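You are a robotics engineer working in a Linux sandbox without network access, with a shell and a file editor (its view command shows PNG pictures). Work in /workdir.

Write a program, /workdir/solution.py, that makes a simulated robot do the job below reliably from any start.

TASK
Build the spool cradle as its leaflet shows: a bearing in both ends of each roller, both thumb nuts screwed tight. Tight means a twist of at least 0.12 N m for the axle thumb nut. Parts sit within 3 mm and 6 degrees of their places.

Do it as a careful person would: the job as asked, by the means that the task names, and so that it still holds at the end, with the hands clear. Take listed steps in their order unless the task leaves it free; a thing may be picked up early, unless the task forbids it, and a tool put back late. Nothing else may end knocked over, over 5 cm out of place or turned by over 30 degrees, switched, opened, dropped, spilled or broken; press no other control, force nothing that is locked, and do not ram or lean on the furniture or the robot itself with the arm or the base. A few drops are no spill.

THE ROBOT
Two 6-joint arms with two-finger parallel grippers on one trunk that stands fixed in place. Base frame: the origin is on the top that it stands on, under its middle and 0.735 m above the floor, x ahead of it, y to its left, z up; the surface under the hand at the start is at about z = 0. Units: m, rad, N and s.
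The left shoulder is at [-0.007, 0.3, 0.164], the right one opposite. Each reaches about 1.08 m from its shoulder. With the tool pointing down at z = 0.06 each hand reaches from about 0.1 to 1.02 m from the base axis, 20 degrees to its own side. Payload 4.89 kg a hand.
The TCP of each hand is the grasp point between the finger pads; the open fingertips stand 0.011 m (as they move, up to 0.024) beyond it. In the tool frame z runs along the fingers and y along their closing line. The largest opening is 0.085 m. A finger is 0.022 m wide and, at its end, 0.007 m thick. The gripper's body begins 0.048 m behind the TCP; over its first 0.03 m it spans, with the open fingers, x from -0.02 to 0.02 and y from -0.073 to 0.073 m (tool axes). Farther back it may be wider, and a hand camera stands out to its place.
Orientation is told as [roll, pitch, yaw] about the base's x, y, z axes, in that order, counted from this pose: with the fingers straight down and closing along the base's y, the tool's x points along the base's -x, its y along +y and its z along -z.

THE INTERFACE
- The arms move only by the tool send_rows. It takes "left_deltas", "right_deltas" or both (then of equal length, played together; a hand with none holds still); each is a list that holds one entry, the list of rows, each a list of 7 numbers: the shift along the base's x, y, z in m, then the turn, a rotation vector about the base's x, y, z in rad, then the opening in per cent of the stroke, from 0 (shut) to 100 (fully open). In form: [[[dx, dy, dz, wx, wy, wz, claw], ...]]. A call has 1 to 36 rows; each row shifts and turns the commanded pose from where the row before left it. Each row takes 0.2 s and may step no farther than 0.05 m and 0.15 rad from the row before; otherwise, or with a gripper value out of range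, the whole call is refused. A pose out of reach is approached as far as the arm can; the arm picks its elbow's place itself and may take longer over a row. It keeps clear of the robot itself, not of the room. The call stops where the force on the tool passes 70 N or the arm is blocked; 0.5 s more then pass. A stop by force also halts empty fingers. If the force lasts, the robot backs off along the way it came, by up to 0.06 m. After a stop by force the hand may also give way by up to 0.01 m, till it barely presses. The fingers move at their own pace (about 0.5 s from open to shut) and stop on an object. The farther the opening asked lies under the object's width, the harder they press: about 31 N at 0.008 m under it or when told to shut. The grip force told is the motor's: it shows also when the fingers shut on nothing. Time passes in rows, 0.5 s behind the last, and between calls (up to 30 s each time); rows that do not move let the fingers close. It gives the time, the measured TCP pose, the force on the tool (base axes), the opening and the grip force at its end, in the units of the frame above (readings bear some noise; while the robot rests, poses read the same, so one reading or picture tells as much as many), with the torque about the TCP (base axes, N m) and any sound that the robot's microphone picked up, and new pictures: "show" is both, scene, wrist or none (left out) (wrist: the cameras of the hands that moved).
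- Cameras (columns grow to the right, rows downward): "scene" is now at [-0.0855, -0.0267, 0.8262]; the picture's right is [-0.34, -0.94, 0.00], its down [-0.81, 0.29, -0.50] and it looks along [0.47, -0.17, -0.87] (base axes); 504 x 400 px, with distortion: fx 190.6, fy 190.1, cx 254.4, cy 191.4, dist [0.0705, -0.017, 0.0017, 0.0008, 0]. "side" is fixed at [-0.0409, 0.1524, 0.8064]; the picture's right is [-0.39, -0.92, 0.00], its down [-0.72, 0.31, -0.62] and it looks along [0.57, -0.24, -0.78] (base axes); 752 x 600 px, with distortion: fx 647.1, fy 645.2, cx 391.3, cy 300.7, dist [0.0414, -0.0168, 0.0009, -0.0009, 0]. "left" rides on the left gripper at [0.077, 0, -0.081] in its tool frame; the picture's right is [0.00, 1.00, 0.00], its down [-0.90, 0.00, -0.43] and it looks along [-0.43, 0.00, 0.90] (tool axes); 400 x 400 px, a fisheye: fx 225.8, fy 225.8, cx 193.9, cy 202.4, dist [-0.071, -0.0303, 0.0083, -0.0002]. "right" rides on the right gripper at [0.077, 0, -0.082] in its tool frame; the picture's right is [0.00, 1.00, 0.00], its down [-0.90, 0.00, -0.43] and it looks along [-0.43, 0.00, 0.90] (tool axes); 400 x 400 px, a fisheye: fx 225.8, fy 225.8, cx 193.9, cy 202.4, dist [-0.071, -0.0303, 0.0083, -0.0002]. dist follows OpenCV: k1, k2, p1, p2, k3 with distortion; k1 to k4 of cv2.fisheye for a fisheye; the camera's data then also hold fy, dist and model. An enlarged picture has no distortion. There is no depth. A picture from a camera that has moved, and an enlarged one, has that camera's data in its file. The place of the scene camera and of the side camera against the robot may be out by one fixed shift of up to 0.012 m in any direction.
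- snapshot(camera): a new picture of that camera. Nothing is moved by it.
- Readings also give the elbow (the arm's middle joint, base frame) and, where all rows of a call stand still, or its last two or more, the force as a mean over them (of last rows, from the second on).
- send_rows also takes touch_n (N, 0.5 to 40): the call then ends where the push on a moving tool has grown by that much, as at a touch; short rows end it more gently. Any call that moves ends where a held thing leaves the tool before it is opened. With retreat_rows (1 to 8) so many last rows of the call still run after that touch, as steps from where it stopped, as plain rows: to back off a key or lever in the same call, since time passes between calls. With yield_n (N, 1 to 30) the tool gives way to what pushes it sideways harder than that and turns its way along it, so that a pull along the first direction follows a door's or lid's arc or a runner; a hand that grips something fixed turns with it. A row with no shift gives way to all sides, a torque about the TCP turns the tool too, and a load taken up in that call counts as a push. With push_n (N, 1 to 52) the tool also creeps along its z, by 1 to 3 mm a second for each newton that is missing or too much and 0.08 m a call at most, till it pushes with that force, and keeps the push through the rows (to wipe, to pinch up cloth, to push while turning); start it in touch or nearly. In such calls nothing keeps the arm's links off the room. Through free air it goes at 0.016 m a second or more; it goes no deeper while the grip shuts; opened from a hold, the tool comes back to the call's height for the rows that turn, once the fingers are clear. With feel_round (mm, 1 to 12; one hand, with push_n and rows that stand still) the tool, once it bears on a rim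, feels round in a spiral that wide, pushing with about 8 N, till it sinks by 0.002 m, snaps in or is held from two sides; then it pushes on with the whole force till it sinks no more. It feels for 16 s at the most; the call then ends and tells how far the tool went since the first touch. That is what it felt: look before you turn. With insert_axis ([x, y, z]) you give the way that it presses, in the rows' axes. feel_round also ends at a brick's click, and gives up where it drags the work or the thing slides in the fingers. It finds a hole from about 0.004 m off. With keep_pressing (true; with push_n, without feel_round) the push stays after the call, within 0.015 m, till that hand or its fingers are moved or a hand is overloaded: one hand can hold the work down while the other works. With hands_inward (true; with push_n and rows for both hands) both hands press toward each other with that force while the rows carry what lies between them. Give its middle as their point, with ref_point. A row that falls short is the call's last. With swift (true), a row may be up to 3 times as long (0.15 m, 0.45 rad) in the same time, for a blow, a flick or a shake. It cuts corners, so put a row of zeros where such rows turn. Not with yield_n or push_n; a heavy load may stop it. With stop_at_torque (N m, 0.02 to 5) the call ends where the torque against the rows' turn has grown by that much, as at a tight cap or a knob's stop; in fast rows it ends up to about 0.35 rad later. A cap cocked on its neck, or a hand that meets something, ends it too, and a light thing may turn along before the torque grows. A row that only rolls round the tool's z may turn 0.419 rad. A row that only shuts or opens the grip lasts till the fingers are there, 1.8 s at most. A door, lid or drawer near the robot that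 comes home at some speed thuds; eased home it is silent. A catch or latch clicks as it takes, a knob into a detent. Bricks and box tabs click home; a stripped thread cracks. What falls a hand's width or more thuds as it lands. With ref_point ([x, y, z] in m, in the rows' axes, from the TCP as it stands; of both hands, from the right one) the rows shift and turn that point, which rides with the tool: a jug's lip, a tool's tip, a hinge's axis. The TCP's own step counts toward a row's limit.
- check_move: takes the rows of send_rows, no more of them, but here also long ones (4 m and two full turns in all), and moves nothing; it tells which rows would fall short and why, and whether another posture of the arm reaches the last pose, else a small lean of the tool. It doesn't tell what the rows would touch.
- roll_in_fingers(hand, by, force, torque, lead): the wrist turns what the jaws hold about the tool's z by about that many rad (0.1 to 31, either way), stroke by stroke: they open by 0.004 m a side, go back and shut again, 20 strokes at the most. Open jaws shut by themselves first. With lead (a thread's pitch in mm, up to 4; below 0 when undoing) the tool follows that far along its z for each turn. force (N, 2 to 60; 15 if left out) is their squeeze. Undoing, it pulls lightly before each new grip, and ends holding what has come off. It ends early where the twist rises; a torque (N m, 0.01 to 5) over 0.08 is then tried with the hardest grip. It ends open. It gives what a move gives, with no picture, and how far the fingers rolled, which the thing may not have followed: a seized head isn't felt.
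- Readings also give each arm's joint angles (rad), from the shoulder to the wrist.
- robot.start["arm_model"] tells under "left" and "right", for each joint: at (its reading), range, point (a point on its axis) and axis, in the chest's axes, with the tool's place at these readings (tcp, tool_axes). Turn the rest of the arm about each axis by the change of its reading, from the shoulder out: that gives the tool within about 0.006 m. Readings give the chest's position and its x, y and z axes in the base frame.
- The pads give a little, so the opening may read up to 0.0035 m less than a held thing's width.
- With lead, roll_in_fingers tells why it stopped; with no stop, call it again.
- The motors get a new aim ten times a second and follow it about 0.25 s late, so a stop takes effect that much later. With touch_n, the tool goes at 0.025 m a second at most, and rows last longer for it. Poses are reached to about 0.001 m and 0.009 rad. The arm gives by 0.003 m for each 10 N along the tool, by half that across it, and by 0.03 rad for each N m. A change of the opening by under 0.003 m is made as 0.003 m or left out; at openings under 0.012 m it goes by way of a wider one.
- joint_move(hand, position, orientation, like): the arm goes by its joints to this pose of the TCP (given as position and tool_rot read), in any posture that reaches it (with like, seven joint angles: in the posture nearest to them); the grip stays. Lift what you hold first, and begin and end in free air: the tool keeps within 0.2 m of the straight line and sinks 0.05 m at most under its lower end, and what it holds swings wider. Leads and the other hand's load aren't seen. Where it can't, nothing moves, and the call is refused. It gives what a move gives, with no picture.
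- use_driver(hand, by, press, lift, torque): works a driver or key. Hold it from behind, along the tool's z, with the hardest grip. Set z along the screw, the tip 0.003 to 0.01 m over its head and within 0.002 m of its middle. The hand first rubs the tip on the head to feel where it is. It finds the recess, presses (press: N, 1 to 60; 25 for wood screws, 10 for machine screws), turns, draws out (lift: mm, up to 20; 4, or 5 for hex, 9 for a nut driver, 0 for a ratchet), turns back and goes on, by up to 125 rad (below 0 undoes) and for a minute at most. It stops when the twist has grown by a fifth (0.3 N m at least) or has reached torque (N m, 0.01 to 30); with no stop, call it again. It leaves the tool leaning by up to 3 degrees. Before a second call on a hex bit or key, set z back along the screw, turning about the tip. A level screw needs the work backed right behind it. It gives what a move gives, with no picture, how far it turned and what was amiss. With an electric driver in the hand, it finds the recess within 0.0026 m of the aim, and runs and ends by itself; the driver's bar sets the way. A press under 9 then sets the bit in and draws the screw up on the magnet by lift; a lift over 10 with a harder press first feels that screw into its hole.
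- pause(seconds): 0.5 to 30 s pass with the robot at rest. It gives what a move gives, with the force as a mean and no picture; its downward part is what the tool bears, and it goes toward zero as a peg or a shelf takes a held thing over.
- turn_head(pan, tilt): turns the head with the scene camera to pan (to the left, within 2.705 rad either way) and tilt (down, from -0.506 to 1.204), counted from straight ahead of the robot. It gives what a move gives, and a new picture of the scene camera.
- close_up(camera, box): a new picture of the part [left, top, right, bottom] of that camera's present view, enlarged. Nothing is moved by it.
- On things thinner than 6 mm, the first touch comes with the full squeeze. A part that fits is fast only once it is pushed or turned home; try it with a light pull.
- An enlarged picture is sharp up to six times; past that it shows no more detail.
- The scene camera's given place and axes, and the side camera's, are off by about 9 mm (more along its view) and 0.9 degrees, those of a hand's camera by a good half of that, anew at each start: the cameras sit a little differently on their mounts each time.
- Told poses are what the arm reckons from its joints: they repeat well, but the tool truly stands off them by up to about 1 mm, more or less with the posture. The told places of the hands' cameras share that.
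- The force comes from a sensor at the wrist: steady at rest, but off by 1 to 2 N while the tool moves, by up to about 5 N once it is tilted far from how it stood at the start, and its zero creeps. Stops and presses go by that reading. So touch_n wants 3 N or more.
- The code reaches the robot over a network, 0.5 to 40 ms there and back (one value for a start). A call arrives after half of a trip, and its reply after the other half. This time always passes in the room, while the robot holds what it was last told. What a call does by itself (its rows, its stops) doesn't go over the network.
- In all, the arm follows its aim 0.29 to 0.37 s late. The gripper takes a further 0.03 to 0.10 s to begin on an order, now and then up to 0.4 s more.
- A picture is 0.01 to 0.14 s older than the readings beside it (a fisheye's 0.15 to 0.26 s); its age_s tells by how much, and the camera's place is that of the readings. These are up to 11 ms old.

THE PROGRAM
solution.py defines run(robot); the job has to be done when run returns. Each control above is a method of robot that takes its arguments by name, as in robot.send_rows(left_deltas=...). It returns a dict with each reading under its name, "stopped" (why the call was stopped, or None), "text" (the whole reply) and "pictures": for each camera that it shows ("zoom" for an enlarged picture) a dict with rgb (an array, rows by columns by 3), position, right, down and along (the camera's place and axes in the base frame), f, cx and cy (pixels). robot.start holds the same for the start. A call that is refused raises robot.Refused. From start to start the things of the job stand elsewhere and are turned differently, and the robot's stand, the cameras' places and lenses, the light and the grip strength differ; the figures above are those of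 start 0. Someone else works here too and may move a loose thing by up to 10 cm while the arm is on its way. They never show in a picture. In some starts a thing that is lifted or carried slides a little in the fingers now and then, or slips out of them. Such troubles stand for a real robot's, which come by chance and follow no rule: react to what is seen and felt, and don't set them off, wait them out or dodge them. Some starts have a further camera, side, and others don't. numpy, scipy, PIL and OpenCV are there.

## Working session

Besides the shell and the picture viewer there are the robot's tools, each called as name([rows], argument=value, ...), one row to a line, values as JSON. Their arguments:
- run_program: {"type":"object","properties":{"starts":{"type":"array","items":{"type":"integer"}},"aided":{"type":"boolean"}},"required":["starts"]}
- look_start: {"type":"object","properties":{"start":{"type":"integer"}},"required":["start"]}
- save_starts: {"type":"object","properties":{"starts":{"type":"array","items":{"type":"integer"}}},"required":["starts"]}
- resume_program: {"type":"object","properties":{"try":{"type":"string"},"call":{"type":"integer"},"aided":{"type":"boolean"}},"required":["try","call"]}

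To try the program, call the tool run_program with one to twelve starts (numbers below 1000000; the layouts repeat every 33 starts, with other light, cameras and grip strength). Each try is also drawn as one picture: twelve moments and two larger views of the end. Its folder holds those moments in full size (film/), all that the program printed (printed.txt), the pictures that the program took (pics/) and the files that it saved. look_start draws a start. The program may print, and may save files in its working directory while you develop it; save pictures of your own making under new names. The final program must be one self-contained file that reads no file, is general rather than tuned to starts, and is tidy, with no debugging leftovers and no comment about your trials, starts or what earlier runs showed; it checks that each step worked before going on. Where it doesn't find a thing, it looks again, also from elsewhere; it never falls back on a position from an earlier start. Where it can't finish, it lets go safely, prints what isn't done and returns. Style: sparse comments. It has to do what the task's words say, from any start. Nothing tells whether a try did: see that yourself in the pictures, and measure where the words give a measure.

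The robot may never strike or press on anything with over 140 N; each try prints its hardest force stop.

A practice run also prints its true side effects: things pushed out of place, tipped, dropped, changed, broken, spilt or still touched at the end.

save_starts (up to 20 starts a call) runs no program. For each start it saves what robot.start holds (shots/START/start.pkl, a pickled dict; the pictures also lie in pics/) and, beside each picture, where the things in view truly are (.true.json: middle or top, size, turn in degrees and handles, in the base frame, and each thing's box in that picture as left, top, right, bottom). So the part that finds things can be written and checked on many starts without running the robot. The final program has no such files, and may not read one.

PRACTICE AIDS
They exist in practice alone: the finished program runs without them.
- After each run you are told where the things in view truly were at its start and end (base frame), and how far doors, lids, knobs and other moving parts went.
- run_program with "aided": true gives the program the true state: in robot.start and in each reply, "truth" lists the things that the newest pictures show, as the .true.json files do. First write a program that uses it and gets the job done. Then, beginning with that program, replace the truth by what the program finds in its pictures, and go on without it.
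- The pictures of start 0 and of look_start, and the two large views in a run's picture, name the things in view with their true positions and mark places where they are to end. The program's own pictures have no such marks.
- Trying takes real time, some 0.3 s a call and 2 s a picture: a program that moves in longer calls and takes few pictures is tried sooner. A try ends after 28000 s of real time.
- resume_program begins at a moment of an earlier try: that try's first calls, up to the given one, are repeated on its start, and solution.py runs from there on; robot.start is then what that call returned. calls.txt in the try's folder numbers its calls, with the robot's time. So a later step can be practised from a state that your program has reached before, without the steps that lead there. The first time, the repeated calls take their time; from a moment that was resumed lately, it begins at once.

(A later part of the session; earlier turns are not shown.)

```bash
cd /workdir; cat dev/p2_see.py dev/p3_kit.py
```

```text
# ---------------------------------------------------------------- measuring in pictures

GREY, ORANGE, GREEN, BRASS = np.array([[0.4, 0.4, 0.2], [1, -1, 0], [0, 1, -1], [1, 0, -1]], np.float32)

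# Where an edge shows, by how far its normal faces the eye.
ALL, NEAR, FAR, BEYOND = (-2, 2), (0.4, 2), (-2, -0.35), (-2, -0.001)

# The tint falls along the normals, or goes either way at a glossy edge.
Edge = namedtuple("Edge", "points normals tint glossy side")
Fit = namedtuple("Fit", "pos rot support")


def unpainted(rgb):
    """Whether a colour is neither the rack's green nor the plates' orange."""
    red, green, blue = np.moveaxis(rgb, -1, 0)
    return (green < 1.3 * np.maximum(red, blue) + 4) & (red < 1.9 * green + 8)


def ring(radius, z, tint, at=ZERO, glossy=False, side=ALL, hole=False):
    normals = heading(np.linspace(0, 2 * np.pi, 48, endpoint=False))
    return Edge(at + z * UP + radius * normals, -normals if hole else normals, tint, glossy, side)


def plate(length, width, corner, z, tint):
    points, normals = [], []
    for k in range(4):
        half = np.array([length, width] if k % 2 == 0 else [width, length]) / 2 - corner
        side = np.linspace(-half[1], half[1], int(half[1] / 0.0015))
        angles = np.r_[0 * side, np.radians([15, 35, 55, 75])]
        centres = np.c_[half[0] + 0 * angles, np.r_[side, [half[1]] * 4], z + 0 * angles]
        points.append(spin(k * np.pi / 2).apply(centres + corner * heading(angles)))
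        normals.append(heading(angles + k * np.pi / 2))
    return Edge(np.vstack(points), np.vstack(normals), tint, False, BEYOND)


class View:
    """A picture of the hand's camera, placed by the TCP, the camera's told axes and the arm's bearing."""

    def __init__(self, picture, tcp, told, bearing, mount):
        self.picture, self.rgb = picture, picture["rgb"].astype(np.float32)
        self.tcp, self.told, self.bearing = tcp, told, bearing
        self.free = np.zeros(self.rgb.shape[:2], np.uint8)
        self.free[4:-4, 4:-4] = 1
        self.correct(mount)

    def correct(self, mount):
        """The mount holds the camera's place from the TCP, its turn off the told axes, and the arm's tilt."""
        turned = Rot.from_rotvec(spin(self.bearing).apply(flat(mount[6:]))) * self.told
        self.eye = self.tcp + turned.apply(mount[:3])
        self.axes = (turned * Rot.from_rotvec(mount[3:6])).as_matrix()

    def project(self, points):
        lens, ray = self.picture, (points - self.eye) @ self.axes
        if "dist" in lens:
            off = np.hypot(ray[..., 0], ray[..., 1]) + 1e-12
            angle = np.arctan2(off, ray[..., 2])
            scale = angle * np.polyval([*lens["dist"][3::-1], 1], angle ** 2) / off
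        else:
            scale = 1 / ray[..., 2]
        return ray[..., :2] * scale[..., None] * [lens["f"], lens.get("fy", lens["f"])] + [lens["cx"], lens["cy"]]

    def cover(self, corners):
        """Sets aside what a convex body hides."""
        cv2.fillConvexPoly(self.free, cv2.convexHull(self.project(corners).clip(-1e4, 1e4).astype(np.int32)), 0)

    def within(self, pixels):
        columns, rows = np.moveaxis(np.clip(pixels, 0, np.array(self.free.shape[::-1]) - 1).astype(int), -1, 0)
        return self.free[rows, columns] > 0

    def sample(self, pixels):
        return cv2.remap(self.rgb, pixels.astype(np.float32), None, cv2.INTER_LINEAR, borderMode=cv2.BORDER_REPLICATE)

    def colours(self, points):
        return self.sample(self.project(points))

    def shown(self, edge, pos, rot, solids=()):
        """Which of an edge's points this view shows."""
        points = pos + rot.apply(edge.points)
        sight = self.eye - points
        own = rot.inv().apply(sight)
        facing = (own * edge.normals).sum(1) / np.linalg.norm(own[:, :2], axis=1)
        shown = self.within(self.project(points)) & (facing > edge.side[0]) & (facing < edge.side[1])
        for centre, radius, top in solids:
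            nearest = ((centre - points)[:, :2] * sight[:, :2]).sum(1) / (sight[:, :2] ** 2).sum(1)
            share = np.clip(nearest, 0, (top - points[:, 2]) / sight[:, 2])
            gap = np.linalg.norm((points + share[:, None] * sight - centre)[:, :2], axis=1)
            shown &= (gap > radius + 0.0005) | (points[:, 2] > top - 0.002)
        return shown

    def trace(self, edge, pos, rot, reach, solids=()):
        """Finds an edge near where it is expected: model points, pixels, directions, and the count looked for."""
        shown = self.shown(edge, pos, rot, solids)
        if shown.sum() < 5:
            return np.zeros((0, 3)), np.zeros((0, 2)), np.zeros((0, 2)), 0
        own, normals = edge.points[shown], edge.normals[shown]
        points = pos + rot.apply(own)
        pixels = self.project(points)
        along = self.project(points + 1e-4 * rot.apply(np.cross(UP, normals))) - pixels
        along /= np.linalg.norm(along, axis=1)[:, None]
        across = along[:, ::-1] * [1, -1]
        scale = ((self.project(points + 1e-4 * rot.apply(normals)) - pixels) * across).sum(1) / 1e-4
        across *= np.sign(scale)[:, None]
        span = int(max(4, 2 * reach * np.median(abs(scale)))) + 7
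        steps = np.arange(-span, span + 1) / 2
        profile = sum(self.sample((pixels + k * along)[:, None] + across[:, None] * steps[:, None])
                      for k in (-1, 0, 1)) @ edge.tint / 3
        slope = -gaussian_filter1d(profile, 2, axis=1, order=1)
        slope = abs(slope) if edge.glossy else slope
        best = slope[:, 7:-7].argmax(1) + 7
        before, peak, after = (slope[np.arange(len(best)), best + k] for k in (-1, 0, 1))
        offset = steps[best] + 0.25 * (before - after) / np.minimum(before - 2 * peak + after, -1e-6)
        found = (peak >= np.maximum(before, after)) & (peak > max(0.5, 0.3 * np.median(peak)))
        return own[found], (pixels + across * offset[:, None])[found], across[found], len(own)


def misses(view, traced, pos, rot):
    own, pixels, across, _ = traced
    return ((view.project(pos + own @ rot.as_matrix().T) - pixels) * across).sum(1)


def search(views, shape, pos, rot, shifts, span, solids=(), turns=(0,)):
    """Of these shifts and turns about the vertical, the pose at which a shape's edges show best."""
    score, count = np.zeros((len(turns), len(shifts))), 1
    for view, edge in product(views, shape):
        shown = view.shown(edge, pos, rot, solids)
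        count += shown.sum()
        for row, turn in zip(score, turns if shown.any() else ()):
            turned = spin(turn) * rot
            points = pos + turned.apply(edge.points[shown]) + shifts[:, None]
            out = span * turned.apply(edge.normals[shown])
            inner, outer = view.colours(points - out), view.colours(points + out)
            step = (inner - outer) @ edge.tint / ((inner + outer) @ GREY + 20)
            # The mouths of sockets have the outline of a round part, but not its colour.
            own = unpainted(inner) | (edge.tint is ORANGE)
            row += (own * np.tanh(6 * (abs(step) if edge.glossy else step))).sum(1)
    turn, shift = np.unravel_index(score.argmax(), score.shape)
    return Fit(pos + shifts[shift], spin(turns[turn]) * rot, score.max() / count)


def grid(reach, step):
    ticks = np.arange(-reach, reach + step / 2, step)
    return np.array([[x, y, 0.0] for x in ticks for y in ticks])


def fit(views, shape, pos, rot, free, reaches=(0.001, 0.0005, 0.0004), solids=()):
    """Refines a pose; free holds, as rows, the shifts and turns (own axes) that it may make."""
    def posed(amounts):
        change = amounts @ free
        return pos + rot.apply(change[:3]), rot * Rot.from_rotvec(change[3:])

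    def errors(amounts):
        pose = posed(amounts)
        return np.concatenate([misses(view, traced, *pose) for view, traced in seen])

    for reach in reaches:
        seen = [(view, view.trace(edge, pos, rot, reach, solids)) for view in views for edge in shape]
        if sum(len(traced[0]) for _, traced in seen) < 12:
            return Fit(pos, rot, 0.0)
        best = least_squares(errors, np.zeros(len(free)), loss="cauchy", f_scale=max(0.5, 500 * reach), x_scale="jac")
        pos, rot = posed(best.x)
    close = max(1.0, 0.0002 * views[0].picture["f"] / np.linalg.norm(pos - views[0].eye))
    return Fit(pos, rot, (abs(best.fun) < close).sum() / sum(traced[3] for _, traced in seen))


SLIDING, LYING, LOOSE = (np.eye(6)[rows] for rows in ([0, 1], [0, 1, 5], [0, 1, 2, 3, 4]))


class Camera:
    """The camera on a hand."""

    def __init__(self, hand):
        self.hand, self.lens = hand, hand.robot.start["pictures"][hand.side]
        told = self.axes_of(self.lens)
        self.seat = hand.rot.inv() * told
        self.mount = np.r_[told.inv().apply(self.lens["position"] - hand.pos), np.zeros(5)]

    @staticmethod
    def axes_of(picture):
        return Rot.from_matrix(np.c_[picture["right"], picture["down"], picture["along"]])

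    def view(self, picture, told=None):
        told = self.axes_of(picture) if told is None else told
        return View(picture, self.hand.pos, told, -self.hand.joints[0], self.mount)

    def wide(self):
        return self.view(self.hand.robot.snapshot(camera=self.hand.side)["pictures"][self.hand.side])

    def look(self, points, margin):
        """An enlarged picture that holds these points."""
        rim = margin * heading(np.arange(8) * np.pi / 4)
        pixels = self.view(self.lens, self.hand.rot * self.seat).project(np.reshape(points, (-1, 1, 3)) + rim)
        size = np.array(self.lens["rgb"].shape[1::-1])
        low, high = np.clip(pixels.min((0, 1)), 0, size - 40), np.clip(pixels.max((0, 1)), 40, size)
        reply = self.hand.robot.close_up(camera=self.hand.side, box=[*map(float, low), *map(float, high)])
        return self.view(reply["pictures"]["zoom"])

    def calibrate(self, views, shape, pos, rot):
        """Finds the mount from several views of a shape on the table whose first edge is its outline."""
        def posed(values):
            for view in views:
                view.correct(self.mount + values[:8])
            return pos + flat(values[8:10]), rot * spin(values[10])

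        def errors(values):
            pose = posed(values)
            return np.concatenate([misses(view, traced, *pose) for view, traced in seen] + [values * 20])

        seen, values = [], np.zeros(11)
        for view in views:
            near = search([view], shape[:1], pos, rot, grid(0.03, 0.002), 0.002).pos
            alone = fit([view], shape[:1], near, rot, np.eye(6)[[0, 1, 2, 5]], (0.005, 0.002, 0.001))
            seen.append((view, view.trace(shape[0], alone.pos, alone.rot, 0.001)))
        for softness, reach in ((3.0, 0.001), (1.0, 0.0008), (0.5, 0.0005), (0.4, 0.0005)):
            values = least_squares(errors, values, loss="cauchy", f_scale=softness, x_scale="jac").x
            pose = posed(values)
            seen = [(view, view.trace(edge, *pose, reach)) for view in views for edge in shape]
        support = min((abs(misses(view, traced, *pose)) < 1.5).sum() / max(traced[3], 1) for view, traced in seen[::len(shape)])
        if support > 0.5:
            self.mount = self.mount + values[:8]
        return Fit(*pose, support)


# ---------------------------------------------------------------- the kit

# A part's origin is the middle of its underside; hold is how far above that the fingertips take it.
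Kind = namedtuple("Kind", "name width height hold shape")
Part = namedtuple("Part", "kind pos rot")

AXLES, AXLE_TOP = [mm(44, 10, 0), mm(-44, 10, 0)], 0.110
SOCKETS, SOCKET_TOP = [mm(15, -15, 0), mm(-15, -15, 0)], 0.026
OUTLINE = plate(0.1323, 0.0563, 0.0086, 0.008, ORANGE)
CAPPED = OUTLINE._replace(points=OUTLINE.points + mm(0, 0, 91))

FRAME = Kind("frame", 0.056, 0.008, 0.0, [OUTLINE] + [ring(0.003, AXLE_TOP, GREY, at, glossy=True) for at in AXLES])
RACK = Kind("rack", 0.088, 0.005, 0.0, [plate(0.0883, 0.1423, 0.0067, 0.005, GREEN)])
BAR = Kind("brace bar", 0.012, 0.091, 0.057, [
    ring(0.00454, 0.091, GREY, glossy=True), ring(0.006, 0.0895, GREY, glossy=True, side=NEAR)])
BEARING = Kind("bearing", 0.022, 0.007, -0.001, [ring(0.00605, 0.00675, GREY), ring(0.00915, 0.00675, GREY, hole=True)])
ROLLER = Kind("roller", 0.038, 0.072, 0.058, [
    ring(0.019, 0.0715, GREY, glossy=True, side=FAR), ring(0.0185, 0.072, GREY, side=NEAR),
    ring(0.01113, 0.071, GREY, hole=True), ring(0.019, 0.0005, -GREY, side=NEAR)])
SPACER = Kind("spacer", 0.014, 0.008, 0.0015, [
    ring(0.007, 0.0075, GREY, glossy=True, side=FAR), ring(0.007, 0.0003, GREY, glossy=True, side=NEAR),
    ring(0.0042, 0.007, GREY, glossy=True, hole=True)])
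CHEEK = Kind("cheek", 0.056, 0.008, 0.0015, [OUTLINE] + [ring(radius, 0.0068, ORANGE, at, side=BEYOND, hole=True)
                                                        for radius, spots in ((0.0042, AXLES), (0.0062, SOCKETS)) for at in spots])
NUT = Kind("thumb nut", 0.029, 0.014, 0.004, [ring(0.00603, 0.014, BRASS)])

RACKED = [(BAR, mm(x, 50, 5)) for x in (21, -21)] + [(BEARING, mm(x, y, 11)) for y in (-7, -49) for x in (21, -21)]
STEPS = [(kind, at + z * UP) for kind, spots, z in (
    (BAR, SOCKETS, 0.008), (BEARING, AXLES, 0.011), (ROLLER, AXLES, 0.011), (BEARING, AXLES, 0.076),
    (SPACER, AXLES, 0.083), (CHEEK, [ZERO], 0.091), (NUT, AXLES, 0.099)) for at in spots]
LEAFLET_WIDTH, LEAFLET_SLOPE = 0.42, 0.7


def box(xs, ys, zs):
    return np.array([[x, y, z] for x in xs for y in ys for z in zs])


def bulk(kind):
    """Points around a part, in its own axes."""
    if kind in (FRAME, CHEEK, RACK):
        rim = kind.shape[0].points[::4] * [1, 1, 0]
    else:
        rim = kind.width / 2 * heading(np.arange(16) * np.pi / 8)
    tips = [at + AXLE_TOP * UP for at in AXLES] if kind is FRAME else []
    return np.vstack([rim, rim + kind.height * UP, *tips])


def waist(kind):
    return 0.032 if kind is ROLLER else kind.width


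def silhouette(kind, lying):
    """A round part's outline from above, about the point under its middle; lying, it runs along x."""
    tint, glossy = {NUT.name: (-BRASS, False), ROLLER.name: (-GREY, False)}.get(kind.name, (GREY, True))
    if not lying:
        return ring(0.49 * kind.width, kind.height, tint, glossy=glossy)
    return plate(kind.height, waist(kind), 0.001, kind.width / 2, tint)._replace(glossy=glossy, side=ALL)


def recognise(view, part, reach):
    """A part as a close view shows it, if it stands within reach of where it is thought to."""
    kind, pos, rot = part
    if kind is CHEEK:
        pos = search([view], kind.shape, pos, rot, grid(reach, 0.0012), 0.0012).pos
        found = fit([view], kind.shape, pos, rot, LYING, (0.004, 0.002, 0.0007, 0.0005))
        if found.support < 0.6:
            found = fit([view], kind.shape, *found[:2], np.eye(6), (0.006, 0.004, 0.002, 0.001, 0.0005))
    else:
        pos = search([view], kind.shape, pos, rot, grid(reach, 0.0005), 0.0004).pos
        found = fit([view], kind.shape, pos, rot, SLIDING, (0.0006, 0.0004, 0.0003))
    return Part(kind, found.pos, found.rot) if found.support > 0.6 else None


def same_way(plate, known):
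    """A plate that looks much alike both ways round, turned the way that it was known to be."""
    if plate and known and (plate.rot * known.rot.inv()).magnitude() > np.pi / 2:
        return plate._replace(rot=plate.rot * spin(np.pi))
    return plate or known


def solids_of(part):
    """Upright cylinders (centre, radius, top) that fill a part."""
    kind = part.kind
    if kind is RACK:
        spots = [(mm(x, y, 0), 0.024, 0.005) for x in (-22, 22) for y in (-49, -16, 16, 49)]
        spots += [(flat(at), 0.01, 0.02 if kind is BAR else 0.011) for kind, at in RACKED]
    elif kind is FRAME or kind is CHEEK:
        spots = [(mm(x, y, 0), 0.015, 0.008) for x in np.linspace(-52, 52, 7) for y in (-14, 14)]
        if kind is FRAME:
            spots += [(at, 0.004, AXLE_TOP) for at in AXLES] + [(at, 0.0093, SOCKET_TOP) for at in SOCKETS]
    else:
        spots = [(ZERO, kind.width / 2, kind.height)]
    return [(part.pos + part.rot.apply(at), radius, part.pos[2] + top) for at, radius, top in spots]


# ---------------------------------------------------------------- finding the parts

class Plan:
    """The table as seen from above, at a pixel a millimetre; what stands tall is voted out among the views."""

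    def __init__(self, views, height=0.007):
        self.points = np.dstack(np.broadcast_arrays(*np.meshgrid(np.arange(90, 800), np.arange(-400, 190)), 1000 * height)) / 1000
        self.pictures = [view.colours(self.points) for view in views]
        ranges = [np.linalg.norm(self.points - view.eye, axis=-1) + (~view.within(view.project(self.points)) | (rgb.max(-1) < 6))
                  for view, rgb in zip(views, self.pictures)]
        self.nearest = np.stack(ranges, -1).argsort(-1)[..., :4, None]
        layers = self.layers(self.pictures)
        self.table = np.median(layers[::8, ::8], (0, 1, 2))
        self.rgb = np.median(layers, -2) / self.table
        self.grey = np.log(self.rgb @ GREY + 0.05)
        self.hull = np.log((layers[..., -2, :] / self.table) @ GREY + 0.05)
        self.open = np.ones(self.grey.shape, bool)

    def layers(self, pictures):
        """Of one picture for each view, the values of the four nearest views at each point, sorted."""
        return np.sort(np.take_along_axis(np.stack(pictures, -2), self.nearest, -2), -2)

    @staticmethod
    def share(rgb, channel):
        """By how much one channel stands out from the other two."""
        return (rgb[..., channel] - np.delete(rgb, channel, -1).max(-1)) / (rgb.sum(-1) + 0.3)

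    @staticmethod
    def around(image, inner, outer):
        radius = np.hypot(*np.mgrid[-30:31, -30:31])
        kernel = (radius >= inner) & (radius <= outer)
        return cv2.filter2D(image.astype(np.float32), -1, kernel / kernel.sum())

    def claim(self, centre, radius):
        self.open = self.open & (np.linalg.norm((self.points - centre)[..., :2], axis=-1) > radius)

    def line(self, near, slant, length):
        """The clearest straight edge of this length that runs about along x: its middle and its turn."""
        best, found = 0.45, None
        colour = cv2.GaussianBlur(np.log(self.rgb + 0.05).astype(np.float32), (0, 0), 1.5)
        own = np.dstack(np.broadcast_arrays(*np.meshgrid(np.arange(-420, 420, 4), np.arange(-110, 110)), 0)) / 1000
        for angle in np.radians(np.arange(-slant, slant + 0.1, 0.5)):
            points = near + own @ spin(angle).as_matrix().T
            pixels = ((points - self.points[0, 0])[..., :2] * 1000).astype(np.float32)
            turned = cv2.remap(colour, pixels, None, cv2.INTER_LINEAR, borderMode=cv2.BORDER_REPLICATE)
            step = np.tanh(abs(turned[4:] - turned[:-4]).max(-1) / 0.1)
            score = cv2.blur(step, (int(length / 0.004), 1), borderType=cv2.BORDER_CONSTANT)
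            row, column = np.unravel_index(score.argmax(), score.shape)
            if score[row, column] > best:
                best, found = score[row, column], (points[row + 2, column], spin(angle))
        return found

    def bounds(self):
        """The table's edge and the leaflet's foot."""
        return self.line(mm(450, 120, 0), 8, 0.6), self.line(mm(450, -310, 0), 35, LEAFLET_WIDTH)

    def confine(self, edge, foot):
        """Sets aside what lies past the table's edges, by the right arm's foot, too far left and on the leaflet."""
        x, y, _ = np.moveaxis(self.points, -1, 0)
        self.open &= (x > 0.135) & (np.hypot(x - 0.06, y + 0.42) > 0.17) & (y < 0.45 - 0.5 * x)
        if edge:
            self.open &= ((self.points - edge[0]) @ edge[1].as_matrix())[..., 1] < -0.003
        if foot:
            x, y, z = np.moveaxis((self.points - foot[0]) @ foot[1].as_matrix(), -1, 0)
            self.open &= (y > np.minimum(z - 0.004, 0.02)) | (abs(x) > LEAFLET_WIDTH / 2 - y + z)

    def slab(self, inside, outside, length, width):
        """The best place and turn for a rectangle that is filled with one mask and bordered by none of another."""
        inside, outside = (cv2.resize((mask * self.open).astype(np.float32), None, fx=0.5, fy=0.5,
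                                      interpolation=cv2.INTER_AREA) for mask in (inside, outside))
        y, x = np.mgrid[-48:49, -48:49] * 0.002
        best, found = 0.6, None
        for angle in np.radians(np.arange(0, 180, 3)):
            out = np.maximum(abs(x * np.cos(angle) + y * np.sin(angle)) - length / 2,
                             abs(y * np.cos(angle) - x * np.sin(angle)) - width / 2)
            body, border = out < 0, (out > 0) & (out < 0.008)
            score = cv2.filter2D(inside, -1, body / body.sum()) - cv2.filter2D(outside, -1, border / border.sum())
            row, column = np.unravel_index(score.argmax(), score.shape)
            if score[row, column] > best:
                best, found = score[row, column], (flat(self.points[2 * row, 2 * column]), spin(angle))
        if found:
            own = abs((self.points - found[0]) @ found[1].as_matrix())
            self.open &= (own[..., 0] > length / 2 + 0.003) | (own[..., 1] > width / 2 + 0.003)
        return found

    def way_round(self, place, spots, mark):
        """Of a plate's two turns, the one at which its spots are marked more; and how much they are."""
        mark = cv2.dilate(mark.astype(np.float32), np.ones((9, 9)))
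        turns, marks = [place[1], place[1] * spin(np.pi)], []
        for turn in turns:
            pixels = np.round((place[0] + turn.apply(spots) - self.points[0, 0])[:, :2] * 1000).astype(int)
            marks.append(mark[tuple(np.clip(pixels[:, ::-1], 0, np.array(mark.shape) - 1).T)].mean())
        return max(marks), turns[int(np.argmax(marks))]

    def plates(self):
        """The frame and the cheek, which shows holes where the frame has axles."""
        red = self.share(self.rgb, 0) > 0.15
        slabs = [self.slab(np.maximum(red, 0.5 * (self.grey < -0.5)), red, 0.132, 0.056) for _ in range(2)]
        slabs = [slab for slab in slabs if slab]
        glow = np.log(self.rgb[..., 0] + 0.2)
        holes = self.around(glow, 7, 10) - self.around(glow, 0, 3)
        slabs.sort(key=lambda slab: self.way_round(slab, AXLES, holes)[0])
        marks = [(FRAME, SOCKETS, -self.around(glow, 0, 7)), (CHEEK, AXLES + SOCKETS, holes)]
        found = [Part(kind, slab[0], self.way_round(slab, spots, mark)[1]) for slab, (kind, spots, mark) in zip(slabs, marks)]
        return found + [None] * (2 - len(found))

    def rack(self):
        green = self.share(self.rgb, 1)
        slab = self.slab(green > 0.12, green > 0.12, 0.088, 0.142)
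        spots = [at for kind, at in RACKED if kind is BEARING]
        return slab and Part(RACK, slab[0], self.way_round(slab, spots, -self.around(green, 0, 10))[1])

    def novelty(self, earlier):
        """By how much each point differs both from what earlier views showed there and from the bare table."""
        pictures = []
        for rgb, view in zip(self.pictures, earlier):
            bare = cv2.medianBlur(rgb.astype(np.uint8), 121).astype(np.float32)
            then = np.where(view.within(view.project(self.points))[..., None], view.colours(self.points), bare)
            now, *others = (np.log(cv2.GaussianBlur(each, (0, 0), 1) + 12) for each in (rgb, then, bare))
            odd = np.minimum(*(abs(now - other).max(-1) for other in others))
            pictures.append(cv2.blur(odd * unpainted(rgb), (5, 5))[..., None])
        return self.layers(pictures)[..., 1, 0]

    def patches(self, kind, earlier):
        """Places where something new shows in a round part's size, however it lies; with how much it stands out."""
        tone, score = cv2.resize(self.novelty(earlier) * self.open, None, fx=0.5, fy=0.5, interpolation=cv2.INTER_AREA), -1
        spot = np.dstack(np.broadcast_arrays(*np.mgrid[-32:33, -32:33][::-1], 0)) * 0.002
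        for angle in np.arange(0, np.pi, 0.4 * kind.width / max(kind.width, 1.5 * kind.height)):
            own = (spot @ spin(angle).as_matrix())[..., :2]
            out = abs(own) - [kind.height / 2, kind.width / 2]
            areas = [out.max(-1) < 0] + [(abs(out[..., k] - 0.005) < 0.003) & (out[..., 1 - k] < 0) & (way * own[..., k] > 0)
                                         for k in (0, 1) for way in (1, -1)]
            body, *borders = (cv2.filter2D(tone, -1, area / area.sum()) for area in areas)
            along, across = body - np.maximum(*borders[:2]), body - np.maximum(*borders[2:])
            score = np.maximum(score, 0.6 * across + 0.4 * np.minimum(along, across))
        found = []
        for _ in range(4):
            best = np.unravel_index(np.where(self.open[::2, ::2], score, -1).argmax(), score.shape)
            found.append((score[best], self.points[::2, ::2][best]))
            self.claim(found[-1][1], max(kind.width, kind.height) / 2 + 0.006)
        return found

    def rounds(self):
        """The round parts that stand on the table, the clearest of each kind first."""
        around, grey, blue = self.around, self.grey, np.maximum(self.share(self.rgb, 2), 0)
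        scores = [(NUT, 0.1, around(blue, 7, 13) - around(blue, 17, 22)),
                  (ROLLER, 0.4, around(self.hull, 22, 28) - np.maximum(around(self.hull, 0, 9), around(self.hull, 9, 18))),
                  (SPACER, 0.15, around(grey, 4, 6.5) - np.maximum(around(grey, 0, 2.5), around(grey, 9, 12))),
                  (BEARING, 0.15, np.minimum(around(grey, 13, 16), around(grey, 4, 5.5) + 0.1) - around(grey, 6.5, 9))]
        found = []
        for kind, least, score in scores:
            for _ in range(4):
                best = np.unravel_index(np.where(self.open, score, -1).argmax(), score.shape)
                if score[best] < least:
                    break
                found.append(Part(kind, flat(self.points[best]), LEVEL))
                self.claim(self.points[best], kind.width / 2 + (0.025 if kind is ROLLER else 0.006))
        return found
```

```bash
cd /workdir; sed -n 1,330p dev/p4_job.py
```

```text
# ---------------------------------------------------------------- the job

CLEAR = 0.128
SURVEY = [mm(x, y, 250) for x, y in ((580, -50), (400, -50), (220, -50), (220, -210), (400, -210), (580, -210))]
SIDEWAYS = -np.pi / 2
LEAD, TURN, TIGHT = 0.00125, 4.6, 0.14
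SCOOP = 0.8
GAP, REACH = 0.013, 0.078
TRIES = 12

# The spot is where the fingertips go.
Stance = namedtuple("Stance", "spot yaw pitch")
# A part out of place: the spot is under its middle, and one that lies has an axis.
Stray = namedtuple("Stray", "kind spot axis")


class Builder:
    def __init__(self, robot):
        self.robot = robot
        self.hand = Hand(robot, "left")
        self.camera = Camera(self.hand)
        self.frame = self.rack = self.edge = self.leaflet = self.earlier = None
        self.loose, self.tried, self.built = [], [], []
        self.held = self.grip = self.begun = None

    # ------------------------------------------------ knowing where things are

    @property
    def capped(self):
        return any(kind is CHEEK for kind, _ in self.built)

    def on_frame(self, at):
        return self.frame.pos + self.frame.rot.apply(at)

    def cradle(self, frame=None):
        frame = frame or self.frame
        mounted = [Part(kind, frame.pos + frame.rot.apply(at), frame.rot) for kind, at in self.built]
        return [solid for part in [frame] + mounted for solid in solids_of(part)]

    def obstacles(self, but=None):
        parts = [part for part in self.loose + [self.rack] if part and (but is None or apart(part.pos, but) > 0.012)]
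        return self.cradle() + [solid for part in parts for solid in solids_of(part)]

    def clearance(self, points, solids):
        """How far points of the hand stay from the things on and around the table."""
        gaps = [points[:, 0].min() - 0.09, 0.82 - points[points[:, 2] < 0.2, 0].max(initial=0)]
        for centre, radius, top in solids:
            beside = np.hypot(*(points - centre).T[:2]) - radius
            gaps.append(np.maximum(np.minimum(beside, 3 * beside), points[:, 2] - top).min())
        if self.leaflet:
            x, y, z = self.leaflet[1].inv().apply(points - flat(self.leaflet[0])).T
            gaps.append(np.maximum(0.8 * (y + LEAFLET_SLOPE * z), abs(x) - LEAFLET_WIDTH / 2).min() - 0.005)
        return min(gaps)

    def roomiest(self, stances, opening, solids):
        """Of the stances within reach, the one in which the hand has the most room; and that room."""
        points, best, chosen = skin(opening), -np.inf, (None, -np.inf)
        for spot, yaw, pitch in stances:
            rot, pivot = Rot.from_rotvec(leaning(yaw, pitch)) * spin(yaw), tips(opening, pitch)
            tcp = spot - rot.apply(pivot)
            if not self.hand.manages(tcp, rot, CLEAR - spot[2]):
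                continue
            room = self.clearance(tcp + rot.apply(points), [solid for solid in solids if apart(solid[0], spot) < 0.1 + solid[2] * 1.5])
            # The hand had best lean with the camera up and away from the leaflet.
            merit = min(room, 0.015) + (np.sign(pitch) * (0.004 + 0.003 * np.sin(yaw)) if pitch else -0.001 * abs(yaw - SIDEWAYS))
            if merit > best:
                best, chosen = merit, (Stance(spot, yaw, pitch), room)
        return chosen

    def scan(self, tries):
        """Views of the whole table, taken from elsewhere once tries have failed."""
        views, shift = [], 0.04 * (tries > 1) * heading(2.0 * tries)
        for pos in SURVEY:
            self.hand.travel(pos + shift, SIDEWAYS, 0)
            views.append(self.unveiled(self.camera.wide()))
        return views

    def survey(self, views):
        """Finds the cradle and whatever may be a part; each of those gets a close look before it is taken."""
        for view in views:
            view.correct(self.camera.mount)
        plan, cheek = Plan(views), None
        edge, foot = plan.bounds()
        self.edge, self.leaflet = edge or self.edge, foot or self.leaflet
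        plan.confine(self.edge, self.leaflet)
        if self.capped:
            sparse = CAPPED._replace(points=CAPPED.points[::5], normals=CAPPED.normals[::5], side=ALL)
            frame = Part(FRAME, *search(views, [sparse], *self.frame[1:], grid(0.12, 0.005), 0.004, (), np.arange(-0.8, 0.81, 0.1))[:2])
            for centre, radius, _ in solids_of(frame):
                plan.claim(centre, radius + 0.002)
        else:
            frame, cheek = plan.plates()
        if frame is None:
            raise Mishap("the frame is not to be seen")
        self.frame = same_way(frame, self.frame) if self.built else frame
        self.rack = same_way(plan.rack(), self.rack) if self.built else plan.rack()
        stood = [part for part in self.loose if part.kind is BAR and part.pos[2] < 0.002]
        racked = [Part(kind, self.rack.pos + self.rack.rot.apply(at), LEVEL) for kind, at in RACKED] if self.rack else []
        self.loose = stood + racked + plan.rounds() + [cheek] * bool(cheek)
        return views

    def calibrate(self, tries):
        """Finds the parts, and calibrates the camera on the frame."""
        surveyed, views = self.survey(self.scan(tries)), []
        for yaw, z, out in ((-3, 0.15, 0.04), (-1, 0.15, 0.04), (1, 0.15, 0.04), (1, 0.26, 0.03), (-1, 0.26, 0.03),
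                            (-3, 0.26, 0.03), (-3, 0.2, 0.09), (-3, 0.2, -0.02)):
            self.hand.travel(self.frame.pos + z * UP + out * heading(yaw), yaw)
            views.append(self.camera.look(self.on_frame(bulk(FRAME)), 0.022))
        pos, rot, support = self.camera.calibrate(views, FRAME.shape, *self.frame[1:])
        self.survey(surveyed)
        if support < 0.5 or apart(pos, self.frame.pos) > 0.01 or (rot * self.frame.rot.inv()).magnitude() > 0.2:
            raise Mishap("the camera could not be calibrated on the frame")
        self.frame, self.earlier = Part(FRAME, pos, rot), surveyed

    def look(self, points, margin):
        return self.unveiled(self.camera.look(points, margin))

    def unveiled(self, view):
        """A view without what the fingers and their load hide."""
        hand = self.hand
        half, tip = hand.opening / 2, tip_length(hand.opening)
        for side in (1, -1):
            view.cover(hand.point(box((-0.012, 0.012), (side * half, side * (half + 0.008)), (-tip - 0.001, 0.015))))
            view.cover(hand.point(box((-0.021, 0.021), (side * (half + 0.002), side * 0.075), (0.025, 0.05))))
        view.cover(hand.point(box((-0.021, 0.021), (-0.075, 0.075), (0.048, 0.06))))
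        if self.held:
            view.cover(hand.point(self.held.pos + self.held.rot.apply(1.1 * bulk(self.held.kind))))
        return view

    def see_frame(self, yaw, height):
        """Measures the cradle afresh from above."""
        stand = 0.055 * heading(yaw)
        if self.held and self.held.kind is CHEEK:
            stand += 0.07 * max(heading(yaw + np.pi / 2), heading(yaw - np.pi / 2), key=lambda way: way[1])
        self.hand.travel(self.frame.pos + stand + height * UP, yaw)
        pos, rot, support = self.fit_frame([self.look(self.on_frame(bulk(FRAME)), 0.022)])
        if support < 0.65:
            raise Mishap("the frame is not where it was")
        self.frame = Part(FRAME, pos, rot)

    def fit_frame(self, views):
        outline = [CAPPED if self.capped else OUTLINE]
        pos, rot, _ = search(views, outline, *self.frame[1:], grid(0.02, 0.002), 0.002, self.cradle(), np.arange(-0.4, 0.41, 0.04))
        if self.capped:
            # Until a nut clamps it, the cheek rocks on the spacers.
            _, y, z = hinge = mm(0, 10, 95)
            ways = np.vstack([LYING, [0, z, -y, 1, 0, 0]])
            pos, rot, support = fit(views, outline, pos, rot, ways, (0.004, 0.003, 0.0015, 0.0007, 0.0005))
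            level = spin(swing_twist(rot)[1])
            return Fit(flat(pos + rot.apply(hinge) - level.apply(hinge)), level, support)
        solids = self.cradle(Part(FRAME, pos, rot))
        pos, rot, _ = fit(views, outline, pos, rot, LYING, (0.003, 0.002, 0.001), solids)
        pos, rot, _ = fit(views, FRAME.shape, pos, rot, LYING, (0.001, 0.0007, 0.0005), solids)
        return Fit(pos, rot, fit(views, outline, pos, rot, LYING, (0.0005,), solids).support)

    def see(self, part, reach):
        """Measures a part that stands about where it is thought to."""
        return recognise(self.look(part.pos + part.rot.apply(bulk(part.kind)), reach + 0.003), part, reach)

    def see_held(self):
        """Measures how the part sits in the fingers."""
        hand, (kind, at, turn) = self.hand, self.held
        pos, rot = hand.point(at), hand.rot * turn
        views = [self.camera.look(pos + rot.apply(bulk(kind)), 0.01)]
        # Seen from one side, a shift along the fingers looks much like one across them; the first is the likelier.
        slides = np.arange(-max(0.014, 0.3 * kind.height), 0.01, 0.0002)
        pos = search(views, kind.shape, pos, rot, hand.rot.apply(slides[:, None] * UP), 0.0004).pos
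        if kind is BAR:
            self.held = Part(kind, hand.rot.inv().apply(pos - hand.pos), turn)
            return
        ways = turn.inv().apply([[0, 1, 0], [0, 0, 1], [-kind.height, 0, 0]])
        found = fit(views, kind.shape, pos, rot, np.c_[ways, [ZERO, ZERO, ways[0]]], (0.0008, 0.0004, 0.0003))
        loose = fit(views, kind.shape, *found[:2], np.eye(6) if kind is CHEEK else LOOSE, (0.002, 0.001, 0.0005, 0.0003))
        if kind is CHEEK or loose.support > found.support + 0.15:
            found = loose
        if found.support < 0.4:
            raise Mishap("the %s does not sit right in the fingers" % kind.name)
        at, turn = hand.rot.inv().apply(found.pos - hand.pos), hand.rot.inv() * found.rot
        lean, yaw = swing_twist(turn)
        top = at + turn.apply(kind.height * UP)
        turn = Rot.from_rotvec([0, lean[1] * (abs(lean[1]) > 0.02), 0]) * spin(yaw)
        self.held = Part(kind, top * [1, kind is CHEEK, 1] - turn.apply(kind.height * UP), turn)

    def inspect(self, part):
        """Hovers over a part that may be there; gives it as seen, if it is."""
        stance = self.stance_for(part)[0]
        if stance is None:
            return None
        self.hand.travel(at_height(part.pos, CLEAR + tip_length(part.kind.width)), stance.yaw, part.kind.width + 0.012)
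        return self.see(part, 0.006)

    def tries_at(self, spot):
        return sum(apart(spot, other) < 0.01 for other in self.tried)

    def muster(self, kind, seat):
        """Tells whether all parts of a kind that are yet to be fitted stand where they can be taken."""
        doubtful = [part for part in self.loose if part.kind is kind and self.tries_at(part.pos) < 3]
        seen = list(filter(None, map(self.inspect, doubtful)))
        due = sum(other is kind for other, _ in STEPS[len(self.built):])
        if len(seen) < due and kind is not CHEEK:
            self.begun = self.feel_seat(kind, seat)
        self.loose = seen + [part for part in self.loose if part.kind is not kind]
        return len(seen) >= due or self.begun is not None

    def feel_seat(self, kind, seat):
        """How high a part sits that has dropped onto its own place, if one has."""
        hand, gap = self.hand, 0.011
        least = AXLE_TOP - 0.004 if kind in (BEARING, NUT) else seat[2] + kind.height - 0.003
        self.see_frame(SIDEWAYS, CLEAR + 0.025)
        hand.go(at_height(self.on_frame(seat), CLEAR), opening=gap, pivot=tips(gap), rest=2)
        top = hand.lower(least - 0.002, 4, tips(gap))
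        self.rise()
        return top - kind.height if top > least else None

    def suspects(self, kind, views, known):
        """Places on the table, or on top of the cradle, where a round part may have fallen; the clearest first."""
        summit, places = max([0] + [top for _, radius, top in self.cradle() if radius > 0.0145]), []
        for height in [summit + kind.height] * bool(summit > 0.05 > kind.height) + [0.02, 0.007]:
            for view, (centre, radius, top) in product(views, known):
                if top > 0.05 > height:
                    view.cover(flat(centre) + bulk(Kind("", 2 * radius + 0.004, top + 0.002, 0, [])))
            plan = Plan(views, height)
            plan.confine(self.edge, self.leaflet)
            if height > 0.05:
                plan.open &= np.linalg.norm((plan.points - self.frame.pos)[..., :2], axis=-1) < 0.07
            for centre, radius, top in known:
                if top > summit if height > 0.05 else top > 0.009 or radius < 0.0145:
                    plan.claim(centre, radius + 0.002)
            places += plan.patches(kind, self.earlier)
        chosen = []
        for contrast, place in sorted(places, key=lambda place: -place[0]):
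            if contrast > 0.05 and all(np.linalg.norm(place - other) > 0.018 for _, other in chosen):
                chosen.append((contrast, place))
        return chosen

    def stray(self, kind, views):
        """Looks closely at each suspect place; gives the best match that is not a part known to be there."""
        known = self.cradle() + [solid for part in self.loose if part.kind is kind for solid in solids_of(part)]
        floors, best, found = [solid for solid in self.obstacles() if solid[1] > 0.0145], 0.6, None
        for contrast, place in self.suspects(kind, views, known):
            floor = max([0] + [top for centre, radius, top in floors if apart(centre, place) < radius and top < place[2] + 0.002])
            stray, match = self.see_stray(kind, at_height(place, floor))
            merit = match + min(contrast, 0.2) - 0.05 * self.tries_at(stray.spot)
            if merit > best and not any(apart(centre, stray.spot) < radius and top > floor + 0.006 + 0.01 * (radius > 0.0145)
                                        for centre, radius, top in known):
                best, found = merit, stray
            if best > 1:
                break
        return found

    def see_stray(self, kind, spot):
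        """Looks at a spot from straight above; gives the stray that matches best, and how well."""
        yaw = SIDEWAYS if spot[1] > -0.08 else -SIDEWAYS
        self.hand.travel(at_height(spot, CLEAR + 0.025) + 0.077 * heading(yaw), yaw, 0.06)
        size, reach, step = max(kind.width, kind.height), 0.008 + 0.3 * kind.width, 0.06 * kind.width
        view = self.look([spot, spot + kind.width * UP], size / 2 + reach + 0.005)
        seen = kind.height < kind.width and recognise(view, Part(kind, spot, LEVEL), reach)
        if seen:
            return Stray(kind, seen.pos, None), 1.1
        upright, lying = (search([view], [silhouette(kind, lies)], spot, LEVEL, grid(reach, step), 1.3 * step, (), turns)
                          for lies, turns in ((False, [0]), (True, np.arange(0, np.pi, 3 * step / size))))
        if kind is not BAR and upright.support > min(lying.support, 0.85):
            return Stray(kind, upright.pos, None), upright.support
        return Stray(kind, lying.pos, swing_twist(lying.rot)[1]), lying.support

    # ------------------------------------------------ handling

    def holding(self):
        return self.held is not None and self.hand.opening > 0.7 * self.grip

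    def grasp(self, part, width):
        hand = self.hand
        hand.move(opening=0, rest=2)
        if not -0.0036 < hand.opening - width < 0.0045:
            hand.move(opening=width + 0.008, rest=2)
            raise Mishap("the fingers missed the %s" % part.kind.name)
        at, turn = hand.rot.inv().apply(part.pos - hand.pos), hand.rot.inv() * part.rot
        at[1] = -turn.apply(part.kind.height / 2 * UP)[1]
        self.held, self.grip = Part(part.kind, at, turn), width

    def let_go(self):
        self.hand.ease()
        self.hand.move(opening=self.grip + 0.008, rest=2)
        self.held = None

    def underside(self):
        """Points around the fingertips and their load, in the hand's axes."""
        load = [self.held.pos + self.held.rot.apply(bulk(self.held.kind))] if self.held else []
        return np.vstack([tips(self.hand.opening, 1), tips(self.hand.opening, -1), *load])

    def rise(self, clear=CLEAR):
        """Lifts the fingers and their load to this height."""
        self.hand.climb(clear - self.hand.aim_rot.apply(self.underside())[:, 2].min(), step=0.02)

    def carry(self, pos, yaw):
        """Takes a part that was just grasped towards a place, low over the table for as long as nothing is in the way."""
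        hand, droop = self.hand, 0.15 * self.held.kind.height
        hand.climb(hand.aim[2] + 0.025 + droop, step=0.02)
        points = np.vstack([skin(hand.opening), self.underside() - droop * UP])
        solids = [(centre, radius + 0.008, top) for centre, radius, top in self.obstacles()]
        poses = [(hand.aim + share * flat(pos - hand.aim), hand.yaw + share * (yaw - hand.yaw)) for share in np.linspace(0, 1, 60)]
        free = list(takewhile(lambda pose: self.clearance(pose[0] + spin(pose[1]).apply(points), solids) > 0.008, poses))
        if len(free) > 5:
            hand.go(*free[-1], rest=1)

    def square(self, rot, point, spare=-0.1):
        """The yaws at which the fingers close along the y axis of something that is turned so."""
        low, high = self.hand.yaws(point)[[0, -1]] + [spare, -spare]
        return [yaw for yaw in swing_twist(rot)[1] + np.pi * np.arange(-2, 3) if low < yaw < high]

    def stance_for(self, part):
        """How to take a part, and whether it can be fitted from that hold."""
        kind, pos, rot = part
        spot, solids = at_height(pos, max(pos[2] + kind.hold, 0.0015)), self.obstacles(but=pos)
        yaws = fitting = self.hand.yaws(pos)
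        shifts = [0]
        if kind is CHEEK:
            yaws, shifts = self.square(rot, pos), [0, 0.025, -0.025, 0.048, -0.048]
            turn, ends = swing_twist(self.frame.rot * rot.inv())[1], self.square(self.frame.rot, self.frame.pos)
            fitting = [yaw for yaw in yaws if any(abs(wrap(yaw + turn - end)) < 1 for end in ends)]
        plain, room = self.roomiest([(spot, yaw, 0) for yaw in fitting], kind.width + 0.012, solids)
        if room < 0.001:
            stances = [(spot + rot.apply([shift, 0, 0]), yaw, pitch) for pitch in (0, 0.35, 0.6, -0.35) for shift in shifts for yaw in yaws]
            awkward, more = self.roomiest(stances, kind.width + 0.012, solids)
            if more > room + 0.002:
                return awkward, False
        return plain, True

    def reach(self, stance, width):
        """Lowers the open fingers into a stance until they touch; gives by how much they fall short."""
```

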